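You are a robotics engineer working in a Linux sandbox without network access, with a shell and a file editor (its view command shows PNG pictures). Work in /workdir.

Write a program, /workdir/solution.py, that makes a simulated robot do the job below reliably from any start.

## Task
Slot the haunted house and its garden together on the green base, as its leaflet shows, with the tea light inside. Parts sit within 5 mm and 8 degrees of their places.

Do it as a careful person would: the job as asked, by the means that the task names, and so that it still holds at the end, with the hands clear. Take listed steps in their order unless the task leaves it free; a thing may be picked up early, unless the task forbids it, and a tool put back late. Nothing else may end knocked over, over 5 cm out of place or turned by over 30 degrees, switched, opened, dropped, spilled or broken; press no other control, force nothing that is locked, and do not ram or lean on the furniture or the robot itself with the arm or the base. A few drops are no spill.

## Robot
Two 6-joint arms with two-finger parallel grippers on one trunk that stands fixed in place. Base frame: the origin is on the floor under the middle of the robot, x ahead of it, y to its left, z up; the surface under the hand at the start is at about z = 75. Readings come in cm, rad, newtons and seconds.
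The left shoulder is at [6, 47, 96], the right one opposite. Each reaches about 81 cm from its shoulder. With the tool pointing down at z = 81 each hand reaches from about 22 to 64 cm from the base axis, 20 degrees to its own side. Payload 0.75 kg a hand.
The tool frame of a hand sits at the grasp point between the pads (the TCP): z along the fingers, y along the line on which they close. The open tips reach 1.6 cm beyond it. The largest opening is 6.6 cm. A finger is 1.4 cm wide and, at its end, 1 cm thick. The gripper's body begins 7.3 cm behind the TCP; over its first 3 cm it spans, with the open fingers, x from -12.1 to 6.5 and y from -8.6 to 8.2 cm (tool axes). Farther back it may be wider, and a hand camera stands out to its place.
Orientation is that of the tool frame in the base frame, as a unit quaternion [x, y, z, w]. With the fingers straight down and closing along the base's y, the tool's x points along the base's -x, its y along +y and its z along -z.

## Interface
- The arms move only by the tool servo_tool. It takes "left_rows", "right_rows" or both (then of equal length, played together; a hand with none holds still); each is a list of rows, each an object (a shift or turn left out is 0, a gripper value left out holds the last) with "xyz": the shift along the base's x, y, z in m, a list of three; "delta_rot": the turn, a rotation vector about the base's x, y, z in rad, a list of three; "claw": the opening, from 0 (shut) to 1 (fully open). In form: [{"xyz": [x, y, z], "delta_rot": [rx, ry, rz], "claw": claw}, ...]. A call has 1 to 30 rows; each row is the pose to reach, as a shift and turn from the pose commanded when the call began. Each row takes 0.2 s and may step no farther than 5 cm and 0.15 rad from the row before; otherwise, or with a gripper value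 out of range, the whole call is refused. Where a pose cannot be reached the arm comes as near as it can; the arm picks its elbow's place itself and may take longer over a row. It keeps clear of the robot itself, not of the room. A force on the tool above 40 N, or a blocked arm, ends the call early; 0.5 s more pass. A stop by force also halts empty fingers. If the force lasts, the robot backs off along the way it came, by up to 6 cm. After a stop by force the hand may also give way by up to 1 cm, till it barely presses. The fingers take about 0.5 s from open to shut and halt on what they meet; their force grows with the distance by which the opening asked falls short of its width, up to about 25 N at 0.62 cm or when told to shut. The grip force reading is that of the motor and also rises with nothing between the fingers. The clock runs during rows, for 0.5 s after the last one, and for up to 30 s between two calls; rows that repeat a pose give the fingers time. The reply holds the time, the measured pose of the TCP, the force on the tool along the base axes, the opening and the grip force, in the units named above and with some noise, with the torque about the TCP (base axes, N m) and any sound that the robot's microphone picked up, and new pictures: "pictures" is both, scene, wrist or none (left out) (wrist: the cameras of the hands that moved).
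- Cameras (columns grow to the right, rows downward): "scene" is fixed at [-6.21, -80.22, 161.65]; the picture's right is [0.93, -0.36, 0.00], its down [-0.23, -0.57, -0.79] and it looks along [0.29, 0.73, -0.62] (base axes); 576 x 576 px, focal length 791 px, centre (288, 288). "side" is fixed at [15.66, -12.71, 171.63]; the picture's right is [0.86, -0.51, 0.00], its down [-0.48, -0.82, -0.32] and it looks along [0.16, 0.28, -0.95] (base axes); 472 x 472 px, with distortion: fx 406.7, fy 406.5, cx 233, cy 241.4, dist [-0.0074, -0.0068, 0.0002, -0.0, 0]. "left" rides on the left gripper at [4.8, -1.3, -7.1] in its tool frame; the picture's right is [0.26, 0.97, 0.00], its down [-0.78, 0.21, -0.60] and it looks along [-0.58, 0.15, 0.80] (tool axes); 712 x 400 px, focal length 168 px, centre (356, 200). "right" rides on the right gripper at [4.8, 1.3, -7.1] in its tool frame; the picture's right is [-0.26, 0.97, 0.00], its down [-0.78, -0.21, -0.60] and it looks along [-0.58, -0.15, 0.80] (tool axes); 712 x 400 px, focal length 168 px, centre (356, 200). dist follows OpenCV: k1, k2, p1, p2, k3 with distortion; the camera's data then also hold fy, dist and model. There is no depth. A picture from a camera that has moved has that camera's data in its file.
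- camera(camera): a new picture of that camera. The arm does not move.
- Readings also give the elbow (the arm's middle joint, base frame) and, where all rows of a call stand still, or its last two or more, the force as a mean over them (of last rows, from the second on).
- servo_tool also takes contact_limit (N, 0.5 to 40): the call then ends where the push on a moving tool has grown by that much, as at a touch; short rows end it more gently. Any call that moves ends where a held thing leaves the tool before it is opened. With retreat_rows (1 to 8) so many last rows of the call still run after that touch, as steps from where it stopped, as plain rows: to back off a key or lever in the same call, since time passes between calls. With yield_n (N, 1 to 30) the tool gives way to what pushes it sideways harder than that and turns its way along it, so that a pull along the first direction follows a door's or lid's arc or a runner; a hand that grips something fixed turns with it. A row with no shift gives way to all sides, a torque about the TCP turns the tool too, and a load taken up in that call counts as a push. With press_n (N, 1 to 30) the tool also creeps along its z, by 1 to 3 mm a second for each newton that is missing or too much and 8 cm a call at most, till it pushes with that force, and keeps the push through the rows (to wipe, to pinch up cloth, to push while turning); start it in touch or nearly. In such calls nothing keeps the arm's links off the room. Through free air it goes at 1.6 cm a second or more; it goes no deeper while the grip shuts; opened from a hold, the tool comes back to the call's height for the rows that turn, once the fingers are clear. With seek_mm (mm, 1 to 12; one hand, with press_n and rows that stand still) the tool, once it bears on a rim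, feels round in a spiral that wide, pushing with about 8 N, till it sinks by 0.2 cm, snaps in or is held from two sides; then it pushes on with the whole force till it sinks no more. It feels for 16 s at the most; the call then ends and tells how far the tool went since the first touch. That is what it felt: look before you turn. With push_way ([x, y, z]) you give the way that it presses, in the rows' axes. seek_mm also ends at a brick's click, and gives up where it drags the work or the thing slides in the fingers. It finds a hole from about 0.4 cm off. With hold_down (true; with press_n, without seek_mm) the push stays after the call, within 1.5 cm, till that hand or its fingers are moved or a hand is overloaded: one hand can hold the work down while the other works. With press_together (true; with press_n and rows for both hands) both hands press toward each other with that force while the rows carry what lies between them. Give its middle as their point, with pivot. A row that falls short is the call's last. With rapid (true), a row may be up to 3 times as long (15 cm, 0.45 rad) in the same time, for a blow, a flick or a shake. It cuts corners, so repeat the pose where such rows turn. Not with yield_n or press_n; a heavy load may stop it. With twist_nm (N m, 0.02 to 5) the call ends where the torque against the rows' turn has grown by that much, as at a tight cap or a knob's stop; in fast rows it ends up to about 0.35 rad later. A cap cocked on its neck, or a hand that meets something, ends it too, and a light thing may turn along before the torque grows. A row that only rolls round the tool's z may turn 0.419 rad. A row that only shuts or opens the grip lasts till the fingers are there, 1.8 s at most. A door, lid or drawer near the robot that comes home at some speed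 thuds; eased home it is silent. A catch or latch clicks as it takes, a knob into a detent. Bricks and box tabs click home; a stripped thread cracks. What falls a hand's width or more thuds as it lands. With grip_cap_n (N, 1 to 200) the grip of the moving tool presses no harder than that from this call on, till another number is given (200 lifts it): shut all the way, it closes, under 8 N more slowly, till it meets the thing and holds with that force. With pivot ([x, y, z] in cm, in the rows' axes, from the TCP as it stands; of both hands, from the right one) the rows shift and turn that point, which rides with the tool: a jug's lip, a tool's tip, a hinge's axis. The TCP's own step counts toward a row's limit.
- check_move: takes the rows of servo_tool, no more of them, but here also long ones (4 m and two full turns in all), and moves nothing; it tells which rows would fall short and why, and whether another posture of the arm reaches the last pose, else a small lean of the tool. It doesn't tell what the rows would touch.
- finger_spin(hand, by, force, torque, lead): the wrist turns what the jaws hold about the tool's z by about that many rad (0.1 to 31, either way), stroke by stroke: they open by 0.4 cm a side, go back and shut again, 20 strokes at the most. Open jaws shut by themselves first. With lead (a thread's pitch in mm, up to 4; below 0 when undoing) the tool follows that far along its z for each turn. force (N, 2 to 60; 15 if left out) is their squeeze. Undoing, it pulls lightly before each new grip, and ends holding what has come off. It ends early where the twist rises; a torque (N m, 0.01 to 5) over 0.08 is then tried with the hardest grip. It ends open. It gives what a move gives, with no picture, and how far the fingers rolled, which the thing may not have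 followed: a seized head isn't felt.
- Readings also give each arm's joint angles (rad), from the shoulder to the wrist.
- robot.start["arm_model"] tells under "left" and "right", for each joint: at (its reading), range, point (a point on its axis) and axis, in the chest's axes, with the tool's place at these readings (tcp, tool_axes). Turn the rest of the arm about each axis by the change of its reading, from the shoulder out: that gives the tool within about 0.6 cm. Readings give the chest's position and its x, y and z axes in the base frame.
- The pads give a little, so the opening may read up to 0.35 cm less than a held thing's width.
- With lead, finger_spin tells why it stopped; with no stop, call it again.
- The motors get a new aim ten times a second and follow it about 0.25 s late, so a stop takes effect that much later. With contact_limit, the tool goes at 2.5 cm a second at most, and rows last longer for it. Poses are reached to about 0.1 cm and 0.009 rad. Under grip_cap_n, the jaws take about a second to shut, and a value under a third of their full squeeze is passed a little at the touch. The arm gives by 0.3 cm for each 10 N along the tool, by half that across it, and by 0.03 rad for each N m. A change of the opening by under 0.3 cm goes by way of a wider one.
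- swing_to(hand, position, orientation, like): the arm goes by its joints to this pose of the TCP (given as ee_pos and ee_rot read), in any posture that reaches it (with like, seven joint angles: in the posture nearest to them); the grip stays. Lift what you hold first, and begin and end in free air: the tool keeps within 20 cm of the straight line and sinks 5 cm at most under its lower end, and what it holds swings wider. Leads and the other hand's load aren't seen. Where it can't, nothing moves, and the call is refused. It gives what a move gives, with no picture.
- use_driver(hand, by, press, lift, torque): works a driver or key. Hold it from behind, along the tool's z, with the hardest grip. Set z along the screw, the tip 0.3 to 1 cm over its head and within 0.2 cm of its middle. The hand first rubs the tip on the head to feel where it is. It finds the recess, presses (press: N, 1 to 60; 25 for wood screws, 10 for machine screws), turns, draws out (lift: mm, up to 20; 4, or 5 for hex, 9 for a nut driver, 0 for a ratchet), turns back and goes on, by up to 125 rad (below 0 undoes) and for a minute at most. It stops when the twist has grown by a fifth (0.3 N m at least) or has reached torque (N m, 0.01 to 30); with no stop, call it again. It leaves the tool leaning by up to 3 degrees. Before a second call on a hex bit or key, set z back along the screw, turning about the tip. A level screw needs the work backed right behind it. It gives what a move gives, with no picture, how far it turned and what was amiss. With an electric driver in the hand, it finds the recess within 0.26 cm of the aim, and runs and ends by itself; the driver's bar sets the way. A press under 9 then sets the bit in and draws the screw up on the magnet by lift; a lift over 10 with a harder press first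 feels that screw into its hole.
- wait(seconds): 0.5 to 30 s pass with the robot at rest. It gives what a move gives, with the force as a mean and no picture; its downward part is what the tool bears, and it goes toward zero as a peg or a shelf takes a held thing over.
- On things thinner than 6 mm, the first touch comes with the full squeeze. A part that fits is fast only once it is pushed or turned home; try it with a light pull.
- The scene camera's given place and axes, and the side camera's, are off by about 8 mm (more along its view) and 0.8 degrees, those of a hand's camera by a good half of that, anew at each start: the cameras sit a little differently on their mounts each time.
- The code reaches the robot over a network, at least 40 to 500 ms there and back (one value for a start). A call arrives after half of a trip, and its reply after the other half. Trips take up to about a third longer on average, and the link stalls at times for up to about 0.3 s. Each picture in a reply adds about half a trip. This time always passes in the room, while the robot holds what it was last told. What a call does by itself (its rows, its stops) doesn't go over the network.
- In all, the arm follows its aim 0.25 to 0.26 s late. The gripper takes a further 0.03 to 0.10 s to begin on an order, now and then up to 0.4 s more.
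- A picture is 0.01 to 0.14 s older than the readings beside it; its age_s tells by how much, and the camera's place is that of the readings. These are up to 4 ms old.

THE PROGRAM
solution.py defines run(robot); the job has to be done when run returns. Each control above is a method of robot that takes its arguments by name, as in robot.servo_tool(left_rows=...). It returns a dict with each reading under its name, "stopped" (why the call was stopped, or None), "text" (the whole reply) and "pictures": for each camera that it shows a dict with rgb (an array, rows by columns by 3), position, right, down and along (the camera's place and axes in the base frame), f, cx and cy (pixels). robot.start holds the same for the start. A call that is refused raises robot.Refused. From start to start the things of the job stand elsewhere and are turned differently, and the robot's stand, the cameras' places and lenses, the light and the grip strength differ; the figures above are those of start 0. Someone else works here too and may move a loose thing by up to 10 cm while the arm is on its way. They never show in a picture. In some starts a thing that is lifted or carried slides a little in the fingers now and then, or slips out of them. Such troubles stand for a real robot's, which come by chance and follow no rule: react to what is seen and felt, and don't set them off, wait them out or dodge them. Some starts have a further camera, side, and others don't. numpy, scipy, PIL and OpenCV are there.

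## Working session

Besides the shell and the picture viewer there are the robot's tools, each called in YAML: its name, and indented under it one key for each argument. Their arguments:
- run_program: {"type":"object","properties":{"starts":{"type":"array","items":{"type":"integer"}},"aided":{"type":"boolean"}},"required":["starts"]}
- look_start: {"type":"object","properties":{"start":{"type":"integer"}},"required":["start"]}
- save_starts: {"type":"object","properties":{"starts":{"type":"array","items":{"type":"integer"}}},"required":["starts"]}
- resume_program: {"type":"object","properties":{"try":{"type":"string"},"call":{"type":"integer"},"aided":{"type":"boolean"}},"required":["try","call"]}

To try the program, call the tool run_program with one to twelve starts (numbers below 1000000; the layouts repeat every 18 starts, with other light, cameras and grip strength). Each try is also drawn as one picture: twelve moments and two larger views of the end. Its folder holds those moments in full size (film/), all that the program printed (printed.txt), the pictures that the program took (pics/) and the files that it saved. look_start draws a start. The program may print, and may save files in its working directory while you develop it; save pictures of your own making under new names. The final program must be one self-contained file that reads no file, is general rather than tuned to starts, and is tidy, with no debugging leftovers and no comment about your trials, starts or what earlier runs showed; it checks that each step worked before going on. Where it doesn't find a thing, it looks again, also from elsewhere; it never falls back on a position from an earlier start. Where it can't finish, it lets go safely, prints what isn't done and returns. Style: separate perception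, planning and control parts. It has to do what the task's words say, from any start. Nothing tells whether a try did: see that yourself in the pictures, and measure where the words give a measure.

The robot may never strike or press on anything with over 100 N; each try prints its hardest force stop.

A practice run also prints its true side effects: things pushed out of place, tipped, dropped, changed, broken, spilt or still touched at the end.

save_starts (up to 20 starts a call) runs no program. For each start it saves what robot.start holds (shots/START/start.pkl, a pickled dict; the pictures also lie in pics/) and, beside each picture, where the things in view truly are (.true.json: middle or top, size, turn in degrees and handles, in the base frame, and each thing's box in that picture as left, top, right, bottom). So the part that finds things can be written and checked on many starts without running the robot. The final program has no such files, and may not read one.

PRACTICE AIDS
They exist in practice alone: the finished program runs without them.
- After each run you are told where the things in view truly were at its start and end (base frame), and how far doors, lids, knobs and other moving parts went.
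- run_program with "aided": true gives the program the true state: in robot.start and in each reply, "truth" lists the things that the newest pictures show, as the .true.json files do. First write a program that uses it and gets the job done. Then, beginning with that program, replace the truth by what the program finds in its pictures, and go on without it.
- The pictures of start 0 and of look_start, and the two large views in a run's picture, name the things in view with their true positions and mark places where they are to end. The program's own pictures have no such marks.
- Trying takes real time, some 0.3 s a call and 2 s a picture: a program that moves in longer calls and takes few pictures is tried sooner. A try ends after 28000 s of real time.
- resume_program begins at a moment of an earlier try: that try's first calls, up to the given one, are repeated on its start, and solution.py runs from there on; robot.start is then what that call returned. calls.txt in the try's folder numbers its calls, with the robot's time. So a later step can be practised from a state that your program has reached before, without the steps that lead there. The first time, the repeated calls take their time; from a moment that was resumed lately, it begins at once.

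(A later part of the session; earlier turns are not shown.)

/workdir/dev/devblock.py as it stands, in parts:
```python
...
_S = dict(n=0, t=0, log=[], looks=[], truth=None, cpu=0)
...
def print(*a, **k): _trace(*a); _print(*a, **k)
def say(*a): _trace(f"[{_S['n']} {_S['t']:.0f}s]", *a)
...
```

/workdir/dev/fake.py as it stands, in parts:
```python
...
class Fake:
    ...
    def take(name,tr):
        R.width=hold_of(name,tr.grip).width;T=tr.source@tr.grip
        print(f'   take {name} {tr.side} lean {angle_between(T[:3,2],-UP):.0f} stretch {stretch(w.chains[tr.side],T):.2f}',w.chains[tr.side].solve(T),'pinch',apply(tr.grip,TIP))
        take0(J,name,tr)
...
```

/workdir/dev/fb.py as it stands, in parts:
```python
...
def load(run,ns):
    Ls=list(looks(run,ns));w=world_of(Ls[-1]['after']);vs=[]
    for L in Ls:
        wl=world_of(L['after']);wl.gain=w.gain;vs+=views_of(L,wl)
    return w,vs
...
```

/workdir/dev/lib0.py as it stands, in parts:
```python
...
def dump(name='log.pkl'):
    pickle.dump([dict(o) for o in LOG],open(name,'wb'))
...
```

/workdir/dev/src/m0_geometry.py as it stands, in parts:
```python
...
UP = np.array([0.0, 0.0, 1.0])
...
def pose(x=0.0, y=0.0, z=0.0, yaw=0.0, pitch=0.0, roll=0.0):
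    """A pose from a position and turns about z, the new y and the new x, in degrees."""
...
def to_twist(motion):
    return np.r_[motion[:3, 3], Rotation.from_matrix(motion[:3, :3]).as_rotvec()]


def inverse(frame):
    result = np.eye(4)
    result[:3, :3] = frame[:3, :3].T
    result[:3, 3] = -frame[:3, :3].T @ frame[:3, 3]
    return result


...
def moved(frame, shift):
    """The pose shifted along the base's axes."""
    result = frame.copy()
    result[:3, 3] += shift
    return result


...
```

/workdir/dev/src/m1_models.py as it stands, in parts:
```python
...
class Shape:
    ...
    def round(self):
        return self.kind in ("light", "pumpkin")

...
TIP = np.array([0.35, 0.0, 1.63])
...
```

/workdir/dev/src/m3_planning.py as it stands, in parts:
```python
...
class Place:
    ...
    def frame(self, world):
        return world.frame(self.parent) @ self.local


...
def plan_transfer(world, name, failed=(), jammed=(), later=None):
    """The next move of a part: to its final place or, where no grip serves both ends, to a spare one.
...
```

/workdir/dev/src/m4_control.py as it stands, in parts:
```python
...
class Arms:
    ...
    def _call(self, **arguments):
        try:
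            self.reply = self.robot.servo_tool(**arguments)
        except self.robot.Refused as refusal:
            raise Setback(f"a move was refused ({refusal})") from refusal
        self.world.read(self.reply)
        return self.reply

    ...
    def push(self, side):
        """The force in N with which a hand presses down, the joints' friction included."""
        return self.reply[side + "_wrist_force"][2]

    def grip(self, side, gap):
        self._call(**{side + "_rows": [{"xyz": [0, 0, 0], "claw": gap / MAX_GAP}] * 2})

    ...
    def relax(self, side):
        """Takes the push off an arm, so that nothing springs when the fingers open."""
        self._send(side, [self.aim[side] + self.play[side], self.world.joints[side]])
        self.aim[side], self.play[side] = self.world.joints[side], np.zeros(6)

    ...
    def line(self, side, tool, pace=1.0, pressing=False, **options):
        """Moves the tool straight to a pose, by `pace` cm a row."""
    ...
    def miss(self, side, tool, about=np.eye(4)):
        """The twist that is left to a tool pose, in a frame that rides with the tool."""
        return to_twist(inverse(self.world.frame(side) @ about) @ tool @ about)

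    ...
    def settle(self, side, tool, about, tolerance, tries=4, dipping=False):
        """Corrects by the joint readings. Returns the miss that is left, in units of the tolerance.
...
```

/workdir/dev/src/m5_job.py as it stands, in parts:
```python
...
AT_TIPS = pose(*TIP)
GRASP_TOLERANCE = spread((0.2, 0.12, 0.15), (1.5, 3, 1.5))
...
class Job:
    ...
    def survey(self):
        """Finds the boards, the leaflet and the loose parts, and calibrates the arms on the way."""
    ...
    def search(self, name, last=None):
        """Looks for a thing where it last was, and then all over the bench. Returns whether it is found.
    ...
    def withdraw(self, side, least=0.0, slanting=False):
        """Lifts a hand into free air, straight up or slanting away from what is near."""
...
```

```bash
cd /workdir && for s in 75 77 81; do echo "#### $s"; awk '/===== moon/ && s==75 {p=1} /===== forked tree/ && s!=75 {p=1} p' s=$s runs/026_start$s/trace.txt | head -42 | cut -c1-200; done
```

```text
#### 75
[478 952s] ===== moon 
[478 952s] take moon right lean 18 pinch [0.  0.  8.6] at [48.37 -8.85 76.62] tilt 0 -> base True
[480 958s]    look r: base (255, 0.8) F (108, 0.81)  in base [ 14.96 -25.66   0.05] [-0.09 -0.09 -1.33] 
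[481 960s]     settle 1 calls -> 0.7 [-0.29 -0.02  0.11] [-0.05 -0.17  0.18]
[482 962s]     line True asked [ 0.02  0.31 -3.12] got [-0.24  0.22 -3.38] force [-1.1, -1.3, 1.5] gap 1.9
[483 963s]     settle 1 calls -> 0.9 [-0.09  0.07 -0.14] [-0.29 -0.14  0.05]
[484 964s]   grip -> 0.00 gap 0.26 force 32.7
[486 967s]     line True asked [0.  0.  1.6] got [ 0.06 -0.43  0.19] force [0.1, 0.4, -23.4] gap 0.24
[487 968s]     line True asked [-0.46  0.42  1.4 ] got [-0.06 -0.09 -0.03] force [12.7, 7.2, -10.4] gap 0.25
[488 969s]     line True asked [0.4  0.52 1.43] got [0.2  0.01 0.01] force [-9.0, -7.7, -10.3] gap 0.25
[489 970s]     line True asked [-1.    0.5   1.41] got [-0.3  -0.08  0.03] force [15.5, 10.1, -12.5] gap 0.24
[490 972s]     line True asked [0.9  0.59 1.4 ] got [ 0.37  0.1  -0.05] force [-13.1, -8.4, -9.0] gap 0.22
[491 974s]     line True asked [-0.27  0.49 -0.16] got [-0.12  0.15  0.07] force [4.4, 2.3, 1.2] gap 0.22
[493 976s]   grip -> 1.90 gap 1.94 force 0.1
moon: it sticks
[494 978s] search ('moon', array([48.37, -8.82, 81.68]))
[496 980s]    look r: base (191, 0.84) 
[498 986s]    look r: base (159, 0.79) 
[498 986s]    find moon 2 True garden rack [48.61 -8.86 77.01] [ 0.99 -0.16 -0.18] tilt 1 4.5s
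[498 986s] take moon right lean 19 pinch [0.  0.  8.6] at [48.61 -8.86 77.01] tilt 1 -> base True
[501 1003s]    look r: base (324, 0.8) F (76, 0.84)  in base [ 15.23 -25.69   0.32] [ 1.18 -0.26 -1.9 ] 
[502 1005s]     settle 1 calls -> 0.5 [ 0.02 -0.13 -0.05] [0.22 0.16 0.24]
[503 1008s]     line True asked [-0.12  0.   -3.06] got [-0.34  0.01 -2.86] force [1.0, 0.5, 1.8] gap 1.97
[507 1011s]     settle 4 calls -> 2.0 [-0.22 -0.07  0.31] [ 0.4  -0.06  0.45]
[508 1013s]   grip -> 0.00 gap 0.25 force 33.3
[510 1015s]     line True asked [0.  0.  1.6] got [-0.19 -0.17  0.09] force [-0.9, 1.7, -20.0] gap 0.21
[511 1016s]     line True asked [0.59 0.17 1.52] got [ 0.25 -0.13  0.02] force [-6.7, -3.3, -11.0] gap 0.26
[512 1017s]     line True asked [-0.46  0.3   1.49] got [-0.2   0.02 -0.02] force [12.5, 7.7, -10.0] gap 0.26
[513 1018s]     line True asked [0.94 0.27 1.51] got [0.3  0.02 0.07] force [-10.3, -5.6, -6.7] gap 0.26
moon: it is not in the fingers
[514 1020s] search ('moon', array([49.62, -8.91, 76.5 ]))
[516 1022s]    look r: base (253, 0.75) 
[518 1027s]    look r: base (0, 0.0) 
[518 1027s]    find moon 2 True garden rack [48.62 -8.9  76.87] [ 2.62 -0.07  0.09] tilt 3 4.4s
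[518 1027s] take moon right lean 39 pinch [0.  0.  8.6] at [48.62 -8.9  76.87] tilt 3 -> base True
[521 1040s]    look r: base (306, 0.8) F (149, 0.79)  in base [ 15.2  -25.75   0.26] [ 2.79 -0.19 -1.62] 
[522 1043s]     settle 1 calls -> 0.7 [ 0.16 -0.17  0.  ] [0.45 0.21 0.41]
[523 1045s]     line True asked [ 0.17 -0.12 -3.21] got [ 0.06 -0.27 -3.11] force [0.3, 0.5, 1.7] gap 1.96
[527 1048s]     settle 4 calls -> 0.9 [-0.19  0.02 -0.  ] [ 0.13  1.44 -0.13]
[528 1050s]   grip -> 0.00 gap 0.21 force 32.6
[530 1052s]     line True asked [0.  0.  1.6] got [-0.1  -0.07  0.08] force [3.9, 3.7, -16.4] gap 0.22
[531 1053s]     line True asked [-0.3   0.08  1.52] got [ 0.01 -0.07 -0.03] force [13.3, 7.7, -14.8] gap 0.22
#### 77
[337 717s] ===== forked tree 
[337 717s] take forked tree right lean 18 pinch [0.   1.75 6.3 ] at [54.93 -9.8  76.43] tilt 0 -> base False
[340 727s]    look r: base (197, 0.7) F (73, 0.89)  in base [ 11.62 -21.83  -0.03] [-0.01 -0.02 -0.05] 
[341 730s]     settle 1 calls -> 0.5 [-0.21 -0.08  0.16] [ 0.37 -0.1   0.01]
[342 733s]     line True asked [ 0.07  0.25 -4.19] got [-0.18  0.26 -4.47] force [-1.6, -1.4, 0.6] gap 1.84
[343 734s]     settle 1 calls -> 0.5 [ 0.02  0.02 -0.07] [-0.59 -0.15  0.41]
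[344 735s]   grip -> 0.00 gap 0.28 force 32.7
[346 737s]     line True asked [0.  0.  1.6] got [-0.04 -0.1   0.03] force [-4.9, -0.5, -25.2] gap 0.28
[347 738s]     line True asked [-0.36  0.1   1.57] got [ 0.02 -0.1  -0.02] force [21.9, 12.4, -12.4] gap 0.27
[348 739s]     line True asked [0.42 0.2  1.6 ] got [0.07 0.13 0.06] force [-7.5, -2.3, -12.4] gap 0.27
[349 741s]     line True asked [-0.85  0.06  1.52] got [-0.18 -0.19 -0.1 ] force [24.9, 15.2, -13.3] gap 0.27
[350 742s]     line True asked [0.93 0.26 1.65] got [0.35 0.11 0.06] force [-13.4, -6.2, -9.6] gap 0.27
[351 744s]     line True asked [-0.22  0.14 -0.03] got [-0.15 -0.13  0.01] force [9.4, 3.1, 0.3] gap 0.27
[353 746s]   grip -> 1.90 gap 1.89 force 0.0
forked tree: it sticks
[354 748s] search ('forked tree', array([54.94, -9.79, 80.83]))
[356 751s]    look r: base (209, 0.79) 
[356 751s] park left
[359 761s]    look r: base (189, 0.71) 
[359 761s]    find forked tree 2 True garden rack [55.24 -9.82 76.46] [ 0.7  -0.06 -0.21] tilt 1 4.6s
[359 761s] take forked tree right lean 10 pinch [ 0.   -1.75  6.3 ] at [55.24 -9.82 76.46] tilt 1 -> base False
[362 778s]    look r: base (277, 0.81) F (46, 0.89)  in base [ 11.87 -21.86   0.01] [ 0.78  0.12 -0.05] 
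[363 781s]     settle 1 calls -> 0.5 [-0.03 -0.04  0.14] [ 0.38 -0.23  0.35]
[364 784s]     line True asked [-0.03  0.   -4.29] got [-0.24  0.03 -4.3 ] force [1.2, 1.8, 2.5] gap 1.88
[368 787s]     settle 4 calls -> 2.2 [ 0.18  0.27 -0.2 ] [-0.62  0.66 -0.47]
[369 788s]   grip -> 0.00 gap 0.27 force 33.4
[371 791s]     line True asked [0.  0.  1.6] got [-0.1   0.12  0.06] force [-7.3, -1.8, -24.6] gap 0.28
[372 792s]     line True asked [ 0.5  -0.12  1.54] got [0.2  0.01 0.05] force [-11.3, -4.2, -10.8] gap 0.27
[373 793s]     line True asked [-0.5  -0.12  1.49] got [-0.2  -0.15 -0.12] force [22.3, 14.0, -9.4] gap 0.27
[374 794s]     line True asked [0.9  0.02 1.6 ] got [0.3  0.13 0.1 ] force [-13.8, -7.1, -10.8] gap 0.27
[375 796s]     line True asked [-1.   -0.1   1.51] got [-0.34 -0.18  0.04] force [26.0, 14.5, -11.1] gap 0.28
[376 797s]     line True asked [ 0.14  0.08 -0.13] got [ 0.09  0.04 -0.09] force [-7.6, -4.2, 0.6] gap 0.27
[378 799s]   grip -> 1.90 gap 1.86 force 0.0
forked tree: it sticks
[379 801s] search ('forked tree', array([55.22, -9.87, 80.87]))
[381 804s]    look r: base (312, 0.78) 
[383 808s]    look r: base (211, 0.86) 
[383 808s]    find forked tree 2 True garden rack [55.19 -9.79 76.5 ] [ 1.01 -0.03  0.39] tilt 1 3.7s
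[383 808s] take forked tree right lean 19 pinch [ 0.   -1.75  6.3 ] at [55.19 -9.79 76.5 ] tilt 1 -> base False
[386 824s]    look r: base (225, 0.75) F (121, 0.87)  in base [ 11.87 -21.88   0.1 ] [ 1.18 -0.06  0.19] 
[388 827s]     settle 2 calls -> 0.4 [-0.17 -0.1  -0.13] [ 0.23 -0.13 -0.37]
[389 829s]     line True asked [ 0.09  0.12 -3.92] got [-0.19  0.15 -4.2 ] force [2.2, 1.5, 1.4] gap 1.86
#### 81
[288 605s] ===== forked tree 
[288 605s] take forked tree left lean 45 pinch [0.   1.75 6.3 ] at [49.23 -9.62 76.43] tilt 0 -> base True
[288 605s] park right
[292 622s]    look l: base (0, 0.0) F (76, 0.81)  in base [ 13.49 -21.64  -0.04] [ 0.02 -0.    5.32] 
[293 624s]     settle 1 calls -> 0.9 [-0.35  0.05 -0.04] [ 0.19 -0.27 -0.12]
[294 628s]     line True asked [ 0.05 -0.21 -3.83] got [-0.17 -0.11 -3.78] force [-6.2, 5.2, 1.1] gap 1.87
[296 630s]     settle 2 calls -> 0.9 [ 0.19 -0.08 -0.02] [0.79 0.83 0.23]
[297 631s]   grip -> 0.00 gap 0.27 force 29.8
[299 634s]     line True asked [0.  0.  1.6] got [-0.05  0.21 -0.  ] force [2.2, -5.3, -11.8] gap 0.26
[300 635s]     line True asked [ 0.45 -0.2   1.61] got [-0.01 -0.02  0.11] force [-7.1, 3.2, -6.9] gap 0.28
[302 637s]    look l: base (0, 0.0) F (58, 0.71)  in base [ 13.6  -20.74   1.59] [2.7  0.71 6.69] tip [0.04 1.76 6.5 ] lean 45 True 
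[302 637s] put forked tree left base True [ 4.3 10.   0. ]
[303 641s]    STOP stopped in row 4 (left hand): the force on the tool passed its limit at 40 N (the readings are from after the 
forked tree: the arm did not get through
forked tree: it is not in the fingers
[305 643s]    STOP stopped in row 1 (left hand): the held thing left the tool; the commanded pose is now the measured one
[305 643s]     line False asked [-0.31  0.39  0.99] got [-0.04 -0.    0.31] force [-8.0, 6.8, 0.1] gap 0.0
[305 643s] search ('forked tree', array([49.41, -7.89, 76.5 ]))
[305 643s] park left
[308 653s]    look r: base (222, 0.88) 
[310 659s]    look r: base (22, 0.91) 
[310 659s]    find forked tree 2 True garden rack [49.57 -9.58 76.45] [-1.64  0.1   0.04] tilt 2 5.4s
[310 659s] take forked tree right lean 7 pinch [ 0.   -1.75  6.3 ] at [49.57 -9.58 76.45] tilt 2 -> base False
[312 672s]    look r: base (161, 0.87) F (70, 0.89)  in base [ 13.79 -21.62   0.01] [-1.67 -0.15  5.12] [('r', 'leaflet', (130, 0.32))]
[313 675s]     settle 1 calls -> 0.6 [-0.17  0.15 -0.13] [-0.1  -0.19 -0.06]
[314 678s]     line True asked [-0.15  0.14 -4.06] got [-0.27  0.09 -3.76] force [1.2, 0.6, 1.5] gap 1.88
[317 681s]     settle 3 calls -> 0.9 [-0.13 -0.11  0.01] [-0.22 -0.04 -0.02]
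[318 682s]   grip -> 0.00 gap 0.28 force 30.3
[320 685s]     line True asked [0.  0.  1.6] got [ 0.04 -0.2   0.15] force [-2.4, -3.7, -14.1] gap 0.28
[321 686s]     line True asked [-0.44  0.2   1.45] got [-0.08 -0.07 -0.01] force [14.7, 9.8, -8.2] gap 0.28
[323 689s]    look r: base (62, 0.87) F (73, 0.84)  in base [ 13.74 -21.47   0.6 ] [ 3.68 -0.76  5.02] tip [0.01 1.41 8.36] lean 2 True 
[323 689s] put forked tree right base False [-7.4 -7.8  0. ]
[324 693s]    STOP stopped in row 5 (right hand): the held thing left the tool; the commanded pose is now the measured one
forked tree: the arm did not get through
[324 693s] search ('forked tree', array([47.27, -6.84, 76.5 ]))
[326 697s]    look r: base (235, 0.87) 
[328 702s]    look r: base (121, 0.87) 
[328 702s]    find forked tree 2 True garden rack [49.46 -9.56 76.61] [ 2.69 -0.27  0.39] tilt 3 4.4s
[328 702s] take forked tree right lean 3 pinch [0.   1.75 6.3 ] at [49.46 -9.56 76.61] tilt 3 -> base False
[330 713s]    look r: base (309, 0.82) F (41, 0.89)  in base [ 13.75 -21.62   0.08] [2.69 0.05 5.2 ] 
[331 716s]     settle 1 calls -> 0.6 [-0.03 -0.11 -0.19] [ 0.02  0.05 -0.05]
[332 719s]     line True asked [-0.1  -0.04 -3.91] got [-0.13 -0.2  -3.61] force [-0.5, -0.4, 1.2] gap 1.9
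```

```bash
cd /workdir && cat dev/q1.py; python3 dev/q1.py 26.75 right 482 487; python3 dev/q1.py 26.77 right 342 347; python3 dev/q1.py 26.81 left 294 303; grep -n "===== moon" -A14 runs/016_start52/trace.txt | cut -c1-170
```

```text
import sys;sys.path.insert(0,'dev')
from lk import *
L=log(sys.argv[1]);side=sys.argv[2]
for n in range(int(sys.argv[3]),int(sys.argv[4])+1):
    e=L.get(n)
    if e is None: continue
    if n==int(sys.argv[3]) and len(sys.argv)>5: print(e.keys())
    r=e.get('reply',e)
    rows=e.get('args',{}).get(side+'_rows') if 'args' in e else None
    print(n,r.get('time_s'),r.get(side+'_ee_pos'),'F',r.get(side+'_wrist_force'),'T',r.get(side+'_wrist_torque'),'gap',r.get(side+'_finger_gap'),r.get(side+'_gripper_force'),len(rows) if rows else None,np.round(np.array(rows[-1]['xyz'])*100,2) if rows else '',(r.get('stopped') or '')[:70])
482 962.2 [47.99, -8.86, 86.11] F [-1.1, -1.3, 1.5] T [0.01, -0.07, -0.08] gap 1.9 0.0 7 [-0.13  0.33 -3.1 ] 
483 963.1 [48.38, -8.85, 86.22] F [-5.0, -4.1, 0.0] T [0.05, 0.01, -0.04] gap 1.9 0.1 1 [0.58 0.24 0.66] 
484 964.3 [48.61, -8.93, 86.27] F [-3.7, -3.0, 0.2] T [0.08, 0.07, -0.08] gap 0.26 32.7 2 [0 0 0] 
485 965.2 [48.59, -8.95, 86.27] F [-0.9, -0.6, -3.7] T [0.21, -0.09, 0.02] gap 0.26 32.4 1 [ 0.26 -0.16  0.69] 
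486 966.9 [48.69, -9.23, 86.64] F [0.1, 0.4, -23.4] T [0.2, -0.19, 0.24] gap 0.24 32.3 4 [0.23 0.1  2.53] 
487 967.8 [48.58, -9.3, 86.5] F [12.7, 7.2, -10.4] T [-0.07, -0.26, 0.08] gap 0.25 33.1 1 [-0.76  0.02 -0.4 ] 
342 732.8 [54.3, -12.32, 84.49] F [-1.6, -1.4, 0.6] T [0.02, -0.05, -0.08] gap 1.84 0.0 9 [-0.13  0.17 -5.7 ] 
343 733.6 [54.57, -12.28, 84.59] F [-7.2, -4.7, 0.2] T [0.03, 0.12, -0.04] gap 1.84 0.0 1 [0.56 0.08 0.6 ] 
344 734.8 [54.81, -12.29, 84.77] F [-3.1, -2.0, 0.9] T [0.03, 0.2, -0.03] gap 0.28 32.7 2 [0 0 0] 
345 735.6 [54.81, -12.28, 84.77] F [1.1, 0.1, -1.6] T [-0.01, 0.2, -0.03] gap 0.28 33.2 1 [ 0.24 -0.1   0.67] 
346 737.0 [54.78, -12.19, 84.86] F [-4.9, -0.5, -25.2] T [0.37, -0.47, 0.04] gap 0.28 33.2 4 [0.19 0.07 2.55] 
347 738.0 [54.68, -12.27, 84.76] F [21.9, 12.4, -12.4] T [0.01, -0.18, 0.06] gap 0.27 32.7 2 [-0.77  0.2  -0.37] 
294 627.5 [49.41, -6.72, 84.58] F [-6.2, 5.2, 1.1] T [0.01, -0.03, 0.07] gap 1.87 0.0 8 [-0.05 -0.01 -5.61] 
295 628.5 [49.44, -6.76, 84.55] F [-4.0, 5.0, 1.9] T [0.02, 0.04, -0.02] gap 1.87 0.0 1 [ 0.2  -0.05  0.05] 
296 629.5 [49.83, -6.95, 84.73] F [2.8, -2.1, 1.0] T [0.06, 0.03, -0.02] gap 1.87 0.1 1 [ 0.16 -0.04  0.04] 
297 630.9 [49.99, -6.7, 84.45] F [-3.6, 2.3, 2.6] T [-0.06, 0.02, -0.03] gap 0.27 29.8 2 [0 0 0] 
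298 632.0 [49.99, -6.68, 84.46] F [1.8, -2.3, -1.4] T [-0.03, 0.17, -0.07] gap 0.27 29.4 1 [0.47 0.14 0.71] 
299 633.7 [49.78, -6.63, 84.54] F [2.2, -5.3, -11.8] T [-0.15, -0.17, 0.0] gap 0.26 30.1 4 [ 0.13 -0.13  2.69] 
300 634.8 [49.81, -6.59, 84.55] F [-7.1, 3.2, -6.9] T [-0.15, -0.09, -0.03] gap 0.28 30.0 1 [ 0.45  0.39 -1.78] 
301 636.4 [49.82, -6.33, 86.69] F [-8.5, 5.0, -19.3] T [0.0, -0.13, 0.02] gap 0.23 30.0 4 [ 0.11 -0.16  5.77] 
302 637.4 [49.81, -6.33, 86.7] F [-9.6, 6.0, -18.5] T [0.08, -0.13, 0.01] gap 0.28 29.8 1 [0 0 0] 
303 640.8 [49.94, -5.32, 87.07] F [-7.4, 7.4, 0.0] T [0.1, 0.04, -0.05] gap 0.18 30.6 18 [-6.42 31.88  0.57] stopped in row 4 (left hand): the force on the tool passed its limit a
428:[588 1143s] ===== moon 
429-[588 1143s] take moon right lean 27 pinch [0.  0.  8.6] at [ 58.47 -14.02  76.44] tilt 0 -> base True
430-[591 1152s]    look r: base (324, 0.76) F (57, 0.81)  in base [ 14.25 -23.39   0.01] [ 0.14  0.15 -0.78] 
431-[593 1156s]     settle 2 calls -> 0.5 [-0.    0.11 -0.06] [-0.39  0.   -0.45]
432-[594 1158s]     line True asked [ 0.11 -0.03 -3.06] got [ 0.13 -0.14 -2.94] force [3.0, 1.7, 1.7] gap 1.85
433-[596 1160s]     settle 2 calls -> 0.6 [-0.12  0.03 -0.01] [ 0.31 -0.84 -0.19]
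434-[597 1161s]   grip -> 0.00 gap 0.26 force 32.9
435-[599 1164s]    STOP stopped in row 4 (right hand): the held thing left the tool; the commanded pose is now the measured one
436-[599 1164s]     line False asked [-0.   -0.01  4.  ] got [ 0.52 -0.15  5.49] force [6.4, 2.0, 1.3] gap 0.03
437-moon: it is not in the fingers
438-[599 1164s] search ('moon', array([ 58.78, -14.49,  76.5 ]))
439-[601 1167s]    look r: base (270, 0.74) 
440-[603 1172s]    look r: base (120, 0.85) 
441-[603 1172s]    find moon 2 True garden rack [ 58.2  -14.22  76.39] [ 1.22  2.3  -2.27] tilt 3 3.7s
442-[603 1172s] take moon right lean 28 pinch [0.  0.  8.6] at [ 58.2  -14.22  76.39] tilt 3 -> base True
```

```bash
cd /workdir && python3 dev/lk.py 26.75 480,501,521 3 both 3
```

```text
(no output)
```

View /workdir/dev/a.png

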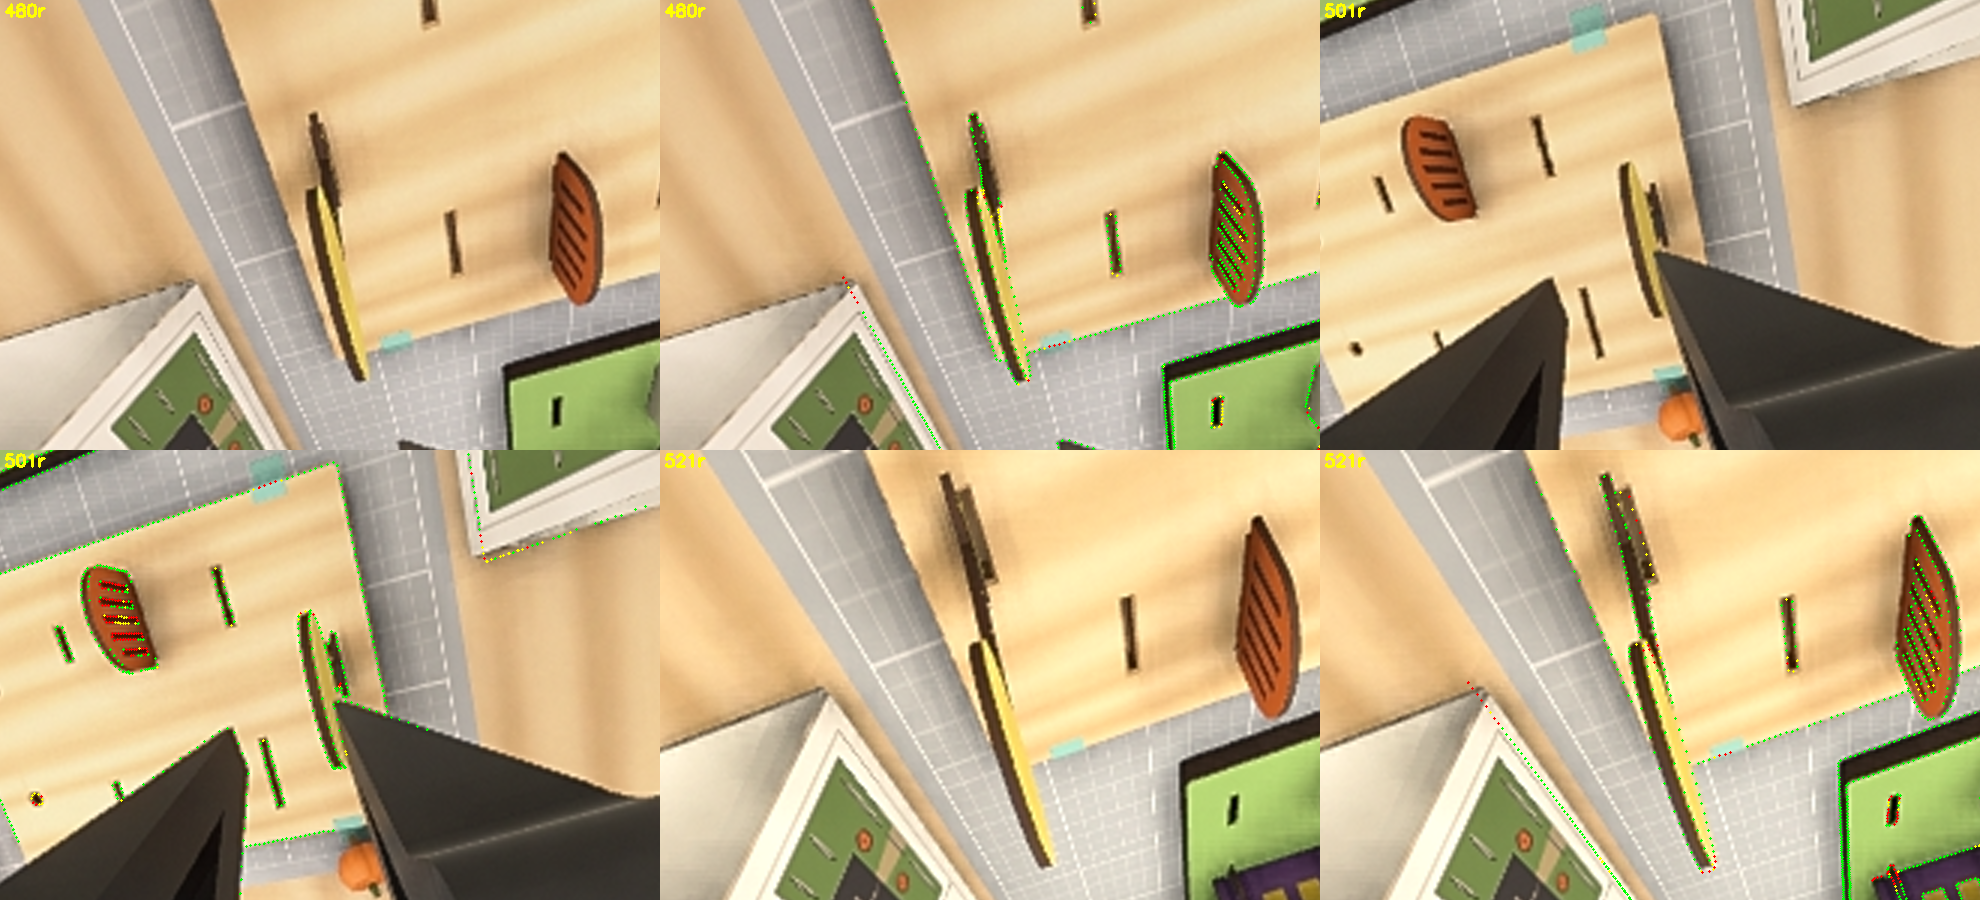

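```bash
cd /workdir && cat > dev/s6.py <<'EOF'
import glob,re,pickle,numpy as np
from scipy.spatial.transform import Rotation as R
np.set_printoptions(precision=2,suppress=True,linewidth=200)
rows=[]
for d in sorted(glob.glob('runs/01[56]_*')+glob.glob('runs/02[56]_*')):
    if d[-2:] in('57','71'): continue
    L={e['n']:e for e in pickle.load(open(d+'/log.pkl','rb'))};cur=None;first=False
    for l in open(d+'/trace.txt'):
        if '=====' in l: first=True
        m=re.search(r'\] take (.*?) (left|right) lean (\d+) pinch \[(.*?)\]',l)
        if m: cur=(m.group(1),m.group(2),int(m.group(3)),float(m.group(4).split()[2]))
        m=re.search(r'^\[(\d+) .*settle (\d+) calls -> \S+ \[(.*?)\]',l)
        if m: res=float(m.group(3).split()[1])
        m=re.search(r'^\[(\d+) .*grip -> 0.00',l)
        if m and cur and first and cur[0] not in('roof','tea light') and 'pump' not in cur[0]:
            n=int(m.group(1));s=cur[1];a,b=L[n-1],L[n];first=False
            Rm=R.from_quat(b[s+'_ee_rot']).as_matrix();y=Rm[:,1];sg=np.sign(y[0])
            dp=np.subtract(b[s+'_ee_pos'],a[s+'_ee_pos']);dr=np.degrees((R.from_quat(b[s+'_ee_rot'])*R.from_quat(a[s+'_ee_rot']).inv()).as_rotvec())
            tip=dp+np.cross(np.radians(dr),Rm[:,2]*1.6)
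            rows.append((d[5:],n,*cur,b[s+'_gripper_force'],tip[0],res*sg,a[s+'_wrist_force'][0],b[s+'_wrist_force'][0],L[n+2][s+'_wrist_force'][2],dr))
pickle.dump(rows,open('dev/s6.pkl','wb'))
print(len(rows))
for r in sorted(rows,key=lambda r:-abs(r[7]))[:40]: print('%s %d %-16s %-5s lean %2d z %.1f F %.0f dx %.2f res %.2f Fx %.1f->%.1f pull %.1f'%r[:-1],r[-1])
print(np.percentile([r[7] for r in rows],[5,25,50,75,95]))
for n in sorted({r[2] for r in rows}): x=np.array([r[7] for r in rows if r[2]==n]);print(n,len(x),'%.2f %.2f'%(x.mean(),x.std()))
print(sorted({round(r[6]) for r in rows}))
print([ (r[0],r[2],round(r[7],2),r[11]) for r in rows if r[11]<-5])
EOF
python3 dev/s6.py
```

```text
574
025_start67 204 second side wall left  lean  0 z 4.7 F 27 dx 0.28 res 0.12 Fx 1.2->1.7 pull -2.9 [ 0.16 -0.16 -0.  ]
026_start74 289 bat              right lean 36 z 1.7 F 33 dx 0.28 res 0.06 Fx -3.2->-2.6 pull -2.6 [ 0.1  -0.41 -0.06]
015_start55 331 forked tree      right lean 18 z 6.3 F 23 dx -0.27 res -0.27 Fx -0.6->-1.7 pull -1.7 [0.01 0.32 0.05]
025_start59 832 gravestone       right lean 18 z 2.0 F 24 dx 0.26 res 0.11 Fx -1.3->-0.8 pull -2.6 [ 0.08 -0.24 -0.04]
015_start47 197 second side wall left  lean  0 z 4.7 F 33 dx -0.25 res -0.29 Fx 1.9->-1.3 pull -2.1 [ 0.    0.16 -0.16]
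026_start72 114 first side wall  left  lean  1 z 4.7 F 27 dx 0.25 res 0.10 Fx -0.8->1.8 pull -3.3 [-0.16 -0.16 -0.08]
025_start66 462 moon             right lean 27 z 8.6 F 33 dx 0.24 res 0.05 Fx -0.1->2.5 pull -2.7 [ 0.49  0.12 -0.56]
025_start67 122 rear wall        left  lean  0 z 8.2 F 28 dx -0.24 res -0.07 Fx 5.7->1.7 pull -2.8 [0.32 0.49 0.02]
016_start48 139 first side wall  left  lean  0 z 4.7 F 33 dx -0.24 res -0.11 Fx 1.6->-0.2 pull -1.8 [0.08 0.09 0.16]
026_start77 344 forked tree      right lean 18 z 6.3 F 33 dx 0.24 res -0.02 Fx -7.2->-3.1 pull -25.2 [ 0.   -0.03  0.16]
026_start84 279 bat              right lean 45 z 1.7 F 33 dx 0.23 res 0.10 Fx -3.6->-3.4 pull -3.7 [ 0.15 -0.22  0.09]
026_start75 484 moon             right lean 18 z 8.6 F 33 dx 0.23 res -0.07 Fx -5.0->-3.7 pull -23.4 [-0.23 -0.1   0.07]
026_start79 108 rear wall        left  lean  0 z 8.2 F 25 dx -0.23 res -0.05 Fx 1.6->-2.5 pull -2.8 [0.15 0.33 0.16]
016_start62 132 first side wall  left  lean  0 z 4.7 F 21 dx 0.22 res -0.00 Fx -0.2->1.1 pull -3.5 [-0.08 -0.08 -0.16]
015_start45 434 gravestone       left  lean 36 z 2.0 F 20 dx -0.21 res -0.11 Fx -4.1->-3.0 pull -3.0 [ 0.05  0.05 -0.1 ]
016_start56 95 door wall        left  lean  0 z 8.2 F 33 dx 0.21 res 0.10 Fx 0.8->2.1 pull -3.9 [-0.08 -0.08 -0.  ]
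016_start52 472 gravestone       right lean  0 z 2.0 F 33 dx 0.21 res 0.06 Fx -3.0->1.4 pull -2.5 [-0.    0.   -0.09]
025_start61 426 moon             right lean 18 z 8.6 F 33 dx -0.21 res 0.06 Fx 1.1->1.2 pull -3.0 [ 0.25 -0.06 -0.09]
025_start64 683 first fence      left  lean  9 z 1.2 F 21 dx -0.21 res -0.10 Fx 1.3->-1.4 pull -3.8 [0.08 0.24 0.1 ]
026_start76 99 door wall        left  lean  0 z 8.2 F 32 dx -0.21 res -0.00 Fx -1.8->-4.8 pull -3.1 [ 0.08  0.24 -0.16]
015_start41 468 gravestone       right lean  9 z 2.0 F 30 dx 0.20 res 0.09 Fx 1.6->1.5 pull -3.3 [ 0.17 -0.15 -0.1 ]
026_start83 653 gate             right lean 36 z 3.3 F 27 dx -0.20 res 0.11 Fx 0.7->1.9 pull -3.2 [ 0.09  0.15 -0.21]
026_start84 638 first fence      left  lean  0 z 1.2 F 33 dx -0.20 res -0.01 Fx 1.0->0.5 pull -2.6 [0.16 0.01 0.16]
026_start74 319 forked tree      left  lean 45 z 6.3 F 33 dx -0.20 res -0.05 Fx 2.0->-2.3 pull -3.5 [-0.14  0.31 -0.12]
016_start63 313 forked tree      right lean  9 z 6.3 F 34 dx -0.20 res -0.22 Fx -2.1->-6.1 pull -3.0 [-0.08  0.22  0.34]
026_start72 567 gate             right lean 36 z 2.9 F 27 dx -0.20 res 0.05 Fx 1.6->1.0 pull -3.4 [ 0.07 -0.03 -0.18]
016_start51 739 second fence     left  lean  0 z 1.7 F 33 dx 0.19 res 0.11 Fx 0.5->-4.9 pull -3.2 [ 0.   -0.16 -0.16]
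016_start48 272 bat              right lean 45 z 1.6 F 33 dx 0.19 res 0.09 Fx -4.1->-3.3 pull -3.7 [ 0.1  -0.05 -0.11]
015_start39 399 ghost            right lean  9 z 3.6 F 32 dx 0.19 res 0.06 Fx 0.5->2.0 pull -3.3 [ 0.09 -0.07 -0.16]
015_start46 147 door wall        left  lean  0 z 8.2 F 33 dx 0.19 res 0.05 Fx -0.3->1.3 pull -3.5 [-0.08 -0.08 -0.49]
026_start83 435 gravestone       left  lean 27 z 2.0 F 26 dx -0.19 res -0.09 Fx -2.5->-0.1 pull -3.6 [ 0.18 -0.06 -0.24]
026_start80 96 rear wall        left  lean  0 z 8.2 F 33 dx 0.19 res 0.09 Fx -0.2->2.2 pull -3.1 [-0.33 -0.32  0.  ]
016_start48 184 second side wall left  lean  0 z 4.7 F 33 dx 0.19 res 0.02 Fx -0.5->2.1 pull -3.4 [-0.07 -0.25  0.08]
015_start60 173 second side wall left  lean  0 z 4.7 F 32 dx -0.18 res -0.12 Fx 3.7->1.4 pull -2.3 [0.08 0.08 0.24]
015_start40 408 gravestone       left  lean 27 z 2.0 F 21 dx -0.18 res -0.05 Fx 1.2->-1.6 pull -2.7 [0.08 0.12 0.14]
026_start75 254 bat              right lean 45 z 1.7 F 33 dx 0.18 res 0.09 Fx -3.1->-2.3 pull -3.7 [ 0.   -0.02  0.51]
015_start39 592 gate             right lean 27 z 3.3 F 32 dx 0.18 res 0.02 Fx 0.9->-0.8 pull -3.6 [-0.25 -0.23 -0.14]
015_start39 371 gravestone       left  lean 27 z 2.0 F 32 dx 0.18 res 0.06 Fx -0.3->0.4 pull -4.0 [-0.09  0.06 -0.1 ]
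025_start70 181 second side wall left  lean  0 z 4.7 F 32 dx -0.18 res 0.01 Fx 0.3->2.5 pull -4.2 [ 0.   -0.16  0.  ]
015_start50 765 first fence      left  lean  0 z 1.2 F 32 dx -0.17 res -0.11 Fx 1.7->1.0 pull -3.4 [ 0.01  0.16 -0.16]
[-0.16 -0.03  0.    0.05  0.16]
bat 45 0.03 0.09
door wall 45 0.00 0.08
first fence 43 -0.01 0.08
first side wall 45 0.02 0.08
forked tree 46 -0.01 0.10
gate 43 0.02 0.08
ghost 44 -0.00 0.07
gravestone 44 0.01 0.10
moon 44 0.01 0.08
rear wall 45 -0.00 0.08
second fence 43 -0.01 0.07
second side wall 45 0.00 0.10
tall tree 42 -0.01 0.08
[20, 21, 22, 23, 24, 25, 26, 27, 28, 30, 32, 33, 34]
[('025_start58', 'gate', np.float64(0.03), -6.3), ('026_start75', 'moon', np.float64(0.23), -23.4), ('026_start77', 'forked tree', np.float64(0.24), -25.2), ('026_start81', 'forked tree', np.float64(0.17), -11.8)]
```

```bash
cd /workdir && cat dev/build.py && cat > dev/x30.py <<'EOF'
job.survey()
class Halt(Exception): pass
def reach(name, want=None):
    tr = plan_transfer(world, name)
    last = {}
    g0, s0 = arms.grip, arms.settle
    def g(side, gap):
        if gap == 0: raise Halt
        return g0(side, gap)
    def s(side, tool, *a, **k): last['T'] = tool; return s0(side, tool, *a, **k)
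    arms.grip, arms.settle = g, s
    try: job.take(name, tr)
    except Halt: pass
    finally: del arms.grip, arms.settle
    return tr.side, last['T']
def truth(name):
    arms._call(pictures='wrist', right_rows=[{'xyz': [0, 0, 0]}])
    return [np.round(t.get('centre', t.get('middle')), 2).tolist() for t in _S['truth'] if name.split()[0] in t['name']]
def trial(name, side, T, dy, roll, mode):
    aim = T @ pose(*TIP) @ pose(y=dy, roll=roll) @ pose(*-TIP)
    arms.settle(side, aim, AT_TIPS, GRASP_TOLERANCE * [1, .6, 1, .5, 1, 1])
    m = arms.miss(side, T, AT_TIPS); a = world.frame(side)
    if mode == 'full': arms.grip(side, 0)
    elif mode == 'soft': arms.grip(side, 0.08)
    else: arms._call(grip_cap_n=6, **{side + '_rows': [{'xyz': [0, 0, 0], 'claw': 0}] * 2})
    d = to_twist(inverse(a) @ world.frame(side)); f = arms.reply[side + '_gripper_force']; gp = world.gaps[side]; F = arms.reply[side + '_wrist_force']
    arms.relax(side); b = world.frame(side)
    arms.line(side, moved(b, 0.8 * UP), 0.4, pressing=True); pull = arms.push(side); rise = world.frame(side)[2, 3] - b[2, 3]
    arms.line(side, moved(b, -0.15 * UP), 0.4, pressing=True); arms.relax(side)
    arms._call(grip_cap_n=200, **{side + '_rows': [{'xyz': [0, 0, 0], 'claw': 1.9 / 6.6}] * 2})
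    say(f'XX {name} {mode} dy {-m[1]:.2f} roll {-np.degrees(m[3]):.1f} moved {d[1]:.2f} {np.degrees(d[3]):.1f} grip {f} gap {gp} F {F} pull {pull} rise {rise:.2f}')
    return pull < -7.5
for name in ('moon', 'forked tree'):
    side, T = reach(name); say('XX at', name, side, truth(name)); stuck = False
    grid = [(0, 0), (.15, 0), (-.15, 0), (0, 2), (0, -2), (.3, 0), (-.3, 0), (.2, 2), (-.2, -2), (.2, -2), (-.2, 2), (.45, 0), (-.45, 0)]
    for mode, gr in (('soft', grid), ('cap', grid[3:9]), ('full', grid)):
        for dy, roll in gr:
            if stuck: break
            stuck = trial(name, side, T, dy, roll, mode)
    say('XX end', stuck, truth(name))
    job.withdraw(side)
EOF
python3 dev/build.py dev exp=/workdir/dev/x30.py
```

```text
"""build.py [dev] [only=a,b] [state=path]"""
import glob,sys,json
src=''.join(open(f).read() for f in sorted(glob.glob('/workdir/dev/src/m*.py')))
cfg=dict(a.split('=') for a in sys.argv[1:] if '=' in a)
if 'only' in cfg: cfg['only']=cfg['only'].split(',')
if 'dev' in sys.argv:
    src+=open('/workdir/dev/devblock.py').read().replace("json.load(open('/workdir/dev/cfg.json'))",repr(cfg)).replace("exec(open('/workdir/dev/hooks.py').read())",open('/workdir/dev/hooks.py').read())
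compile(src,'solution.py','exec');open('/workdir/solution.py','w').write(src);print(len(src.split('\n')),'lines',cfg)
2802 lines {'exp': '/workdir/dev/x30.py'}
```

run_program:
  starts: [75,77]
  aided: true

```text
start 75: the program ran to its end; ended at 495 s after 341 calls; force stops 0; side effects: none; picture: runs/027_start75/film.png
truly, at the start (base frame, cm): slotted lawn base middle [32.7, 16.2, 75.7], turned -88.0 degrees; rear house wall middle [47.5, 39.5, 81.2], turned -90.0 degrees; door house wall middle [43.3, 39.5, 81.2], turned -90.0 degrees; short house wall middle [39.1, 39.5, 78.8], turned -90.0 degrees; short house wall middle [34.9, 39.5, 78.8], turned -90.0 degrees; plywood bat middle [35.8, -12.8, 77.2], turned -90.0 degrees; forked tree middle [44.2, -4.8, 80.9], turned -90.0 degrees; tall tree middle [44.2, -13.4, 80.9], turned -90.0 degrees; plywood moon middle [48.4, -9.0, 81.5], turned -90.0 degrees; plywood ghost middle [40.0, -13.0, 78.8], turned -90.0 degrees; plywood gravestone middle [35.8, -4.8, 77.9], turned -90.0 degrees; picket fence middle [30.7, 39.5, 77.4], turned -90.0 degrees; picket fence middle [26.5, 39.5, 77.4], turned -90.0 degrees; garden gate middle [40.0, -4.8, 78.3], turned -90.0 degrees; wooden pumpkin middle [24.1, -15.5, 76.8], turned -108.0 degrees; wooden pumpkin middle [47.6, -19.3, 76.3], turned 131.0 degrees
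truly, at the end (base frame, cm): slotted lawn base middle [32.7, 16.2, 75.7], turned -88.0 degrees; rear house wall middle [47.5, 39.5, 81.2], turned -90.0 degrees; door house wall middle [43.3, 39.5, 81.2], turned -90.0 degrees; short house wall middle [39.1, 39.5, 78.8], turned -90.0 degrees; short house wall middle [34.9, 39.5, 78.8], turned -90.0 degrees; plywood bat middle [35.8, -12.8, 77.2], turned -90.0 degrees; forked tree middle [44.2, -0.7, 77.7], turned -90.0 degrees; tall tree middle [44.2, -13.4, 80.9], turned -90.0 degrees; plywood moon middle [48.3, -9.2, 81.5], turned -93.0 degrees; plywood ghost middle [40.0, -13.0, 78.8], turned -90.0 degrees; plywood gravestone middle [35.8, -4.8, 77.9], turned -90.0 degrees; picket fence middle [30.7, 39.5, 77.4], turned -90.0 degrees; picket fence middle [26.5, 39.5, 77.4], turned -90.0 degrees; garden gate middle [40.0, -4.8, 78.3], turned -90.0 degrees; wooden pumpkin middle [24.1, -15.5, 76.8], turned -108.0 degrees; wooden pumpkin middle [47.6, -19.3, 76.3], turned 131.0 degrees

start 77: the program ran to its end; ended at 556 s after 380 calls; force stops 0; side effects: none; picture: runs/027_start77/film.png
truly, at the start (base frame, cm): slotted lawn base middle [42.6, 12.0, 75.7], turned -90.0 degrees; rear house wall middle [57.5, 34.5, 81.2], turned -90.0 degrees; door house wall middle [53.3, 34.5, 81.2], turned -90.0 degrees; short house wall middle [49.1, 34.5, 78.8], turned -90.0 degrees; short house wall middle [44.9, 34.5, 78.8], turned -90.0 degrees; plywood bat middle [45.8, -17.8, 77.2], turned -90.0 degrees; forked tree middle [54.2, -9.8, 80.9], turned -90.0 degrees; tall tree middle [54.2, -18.4, 80.9], turned -90.0 degrees; plywood moon middle [58.4, -14.0, 81.5], turned -90.0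 degrees; plywood ghost middle [50.0, -18.0, 78.8], turned -90.0 degrees; plywood gravestone middle [45.8, -9.8, 77.9], turned -90.0 degrees; picket fence middle [40.7, 34.5, 77.4], turned -90.0 degrees; picket fence middle [36.5, 34.5, 77.4], turned -90.0 degrees; garden gate middle [50.0, -9.8, 78.3], turned -90.0 degrees; wooden pumpkin middle [65.3, -23.5, 76.4], turned -99.0 degrees; wooden pumpkin middle [63.6, -8.0, 76.3], turned -96.0 degrees
truly, at the end (base frame, cm): slotted lawn base middle [42.6, 12.0, 75.7], turned -90.0 degrees; rear house wall middle [57.5, 34.5, 81.2], turned -90.0 degrees; door house wall middle [53.3, 34.5, 81.2], turned -90.0 degrees; short house wall middle [49.1, 34.5, 78.8], turned -90.0 degrees; short house wall middle [44.9, 34.5, 78.8], turned -90.0 degrees; plywood bat middle [45.8, -17.8, 77.2], turned -90.0 degrees; forked tree middle [54.5, -9.6, 81.9], turned -90.0 degrees; tall tree middle [54.2, -18.5, 80.9], turned -90.0 degrees; plywood moon middle [58.3, -14.1, 81.5], turned -93.0 degrees; plywood ghost middle [50.0, -18.0, 78.8], turned -90.0 degrees; plywood gravestone middle [45.8, -9.8, 77.9], turned -90.0 degrees; picket fence middle [40.7, 34.5, 77.4], turned -90.0 degrees; picket fence middle [36.5, 34.5, 77.4], turned -90.0 degrees; garden gate middle [50.0, -9.8, 78.3], turned -90.0 degrees; wooden pumpkin middle [65.3, -23.5, 76.4], turned -99.0 degrees; wooden pumpkin middle [63.6, -8.0, 76.3], turned -96.0 degrees
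```

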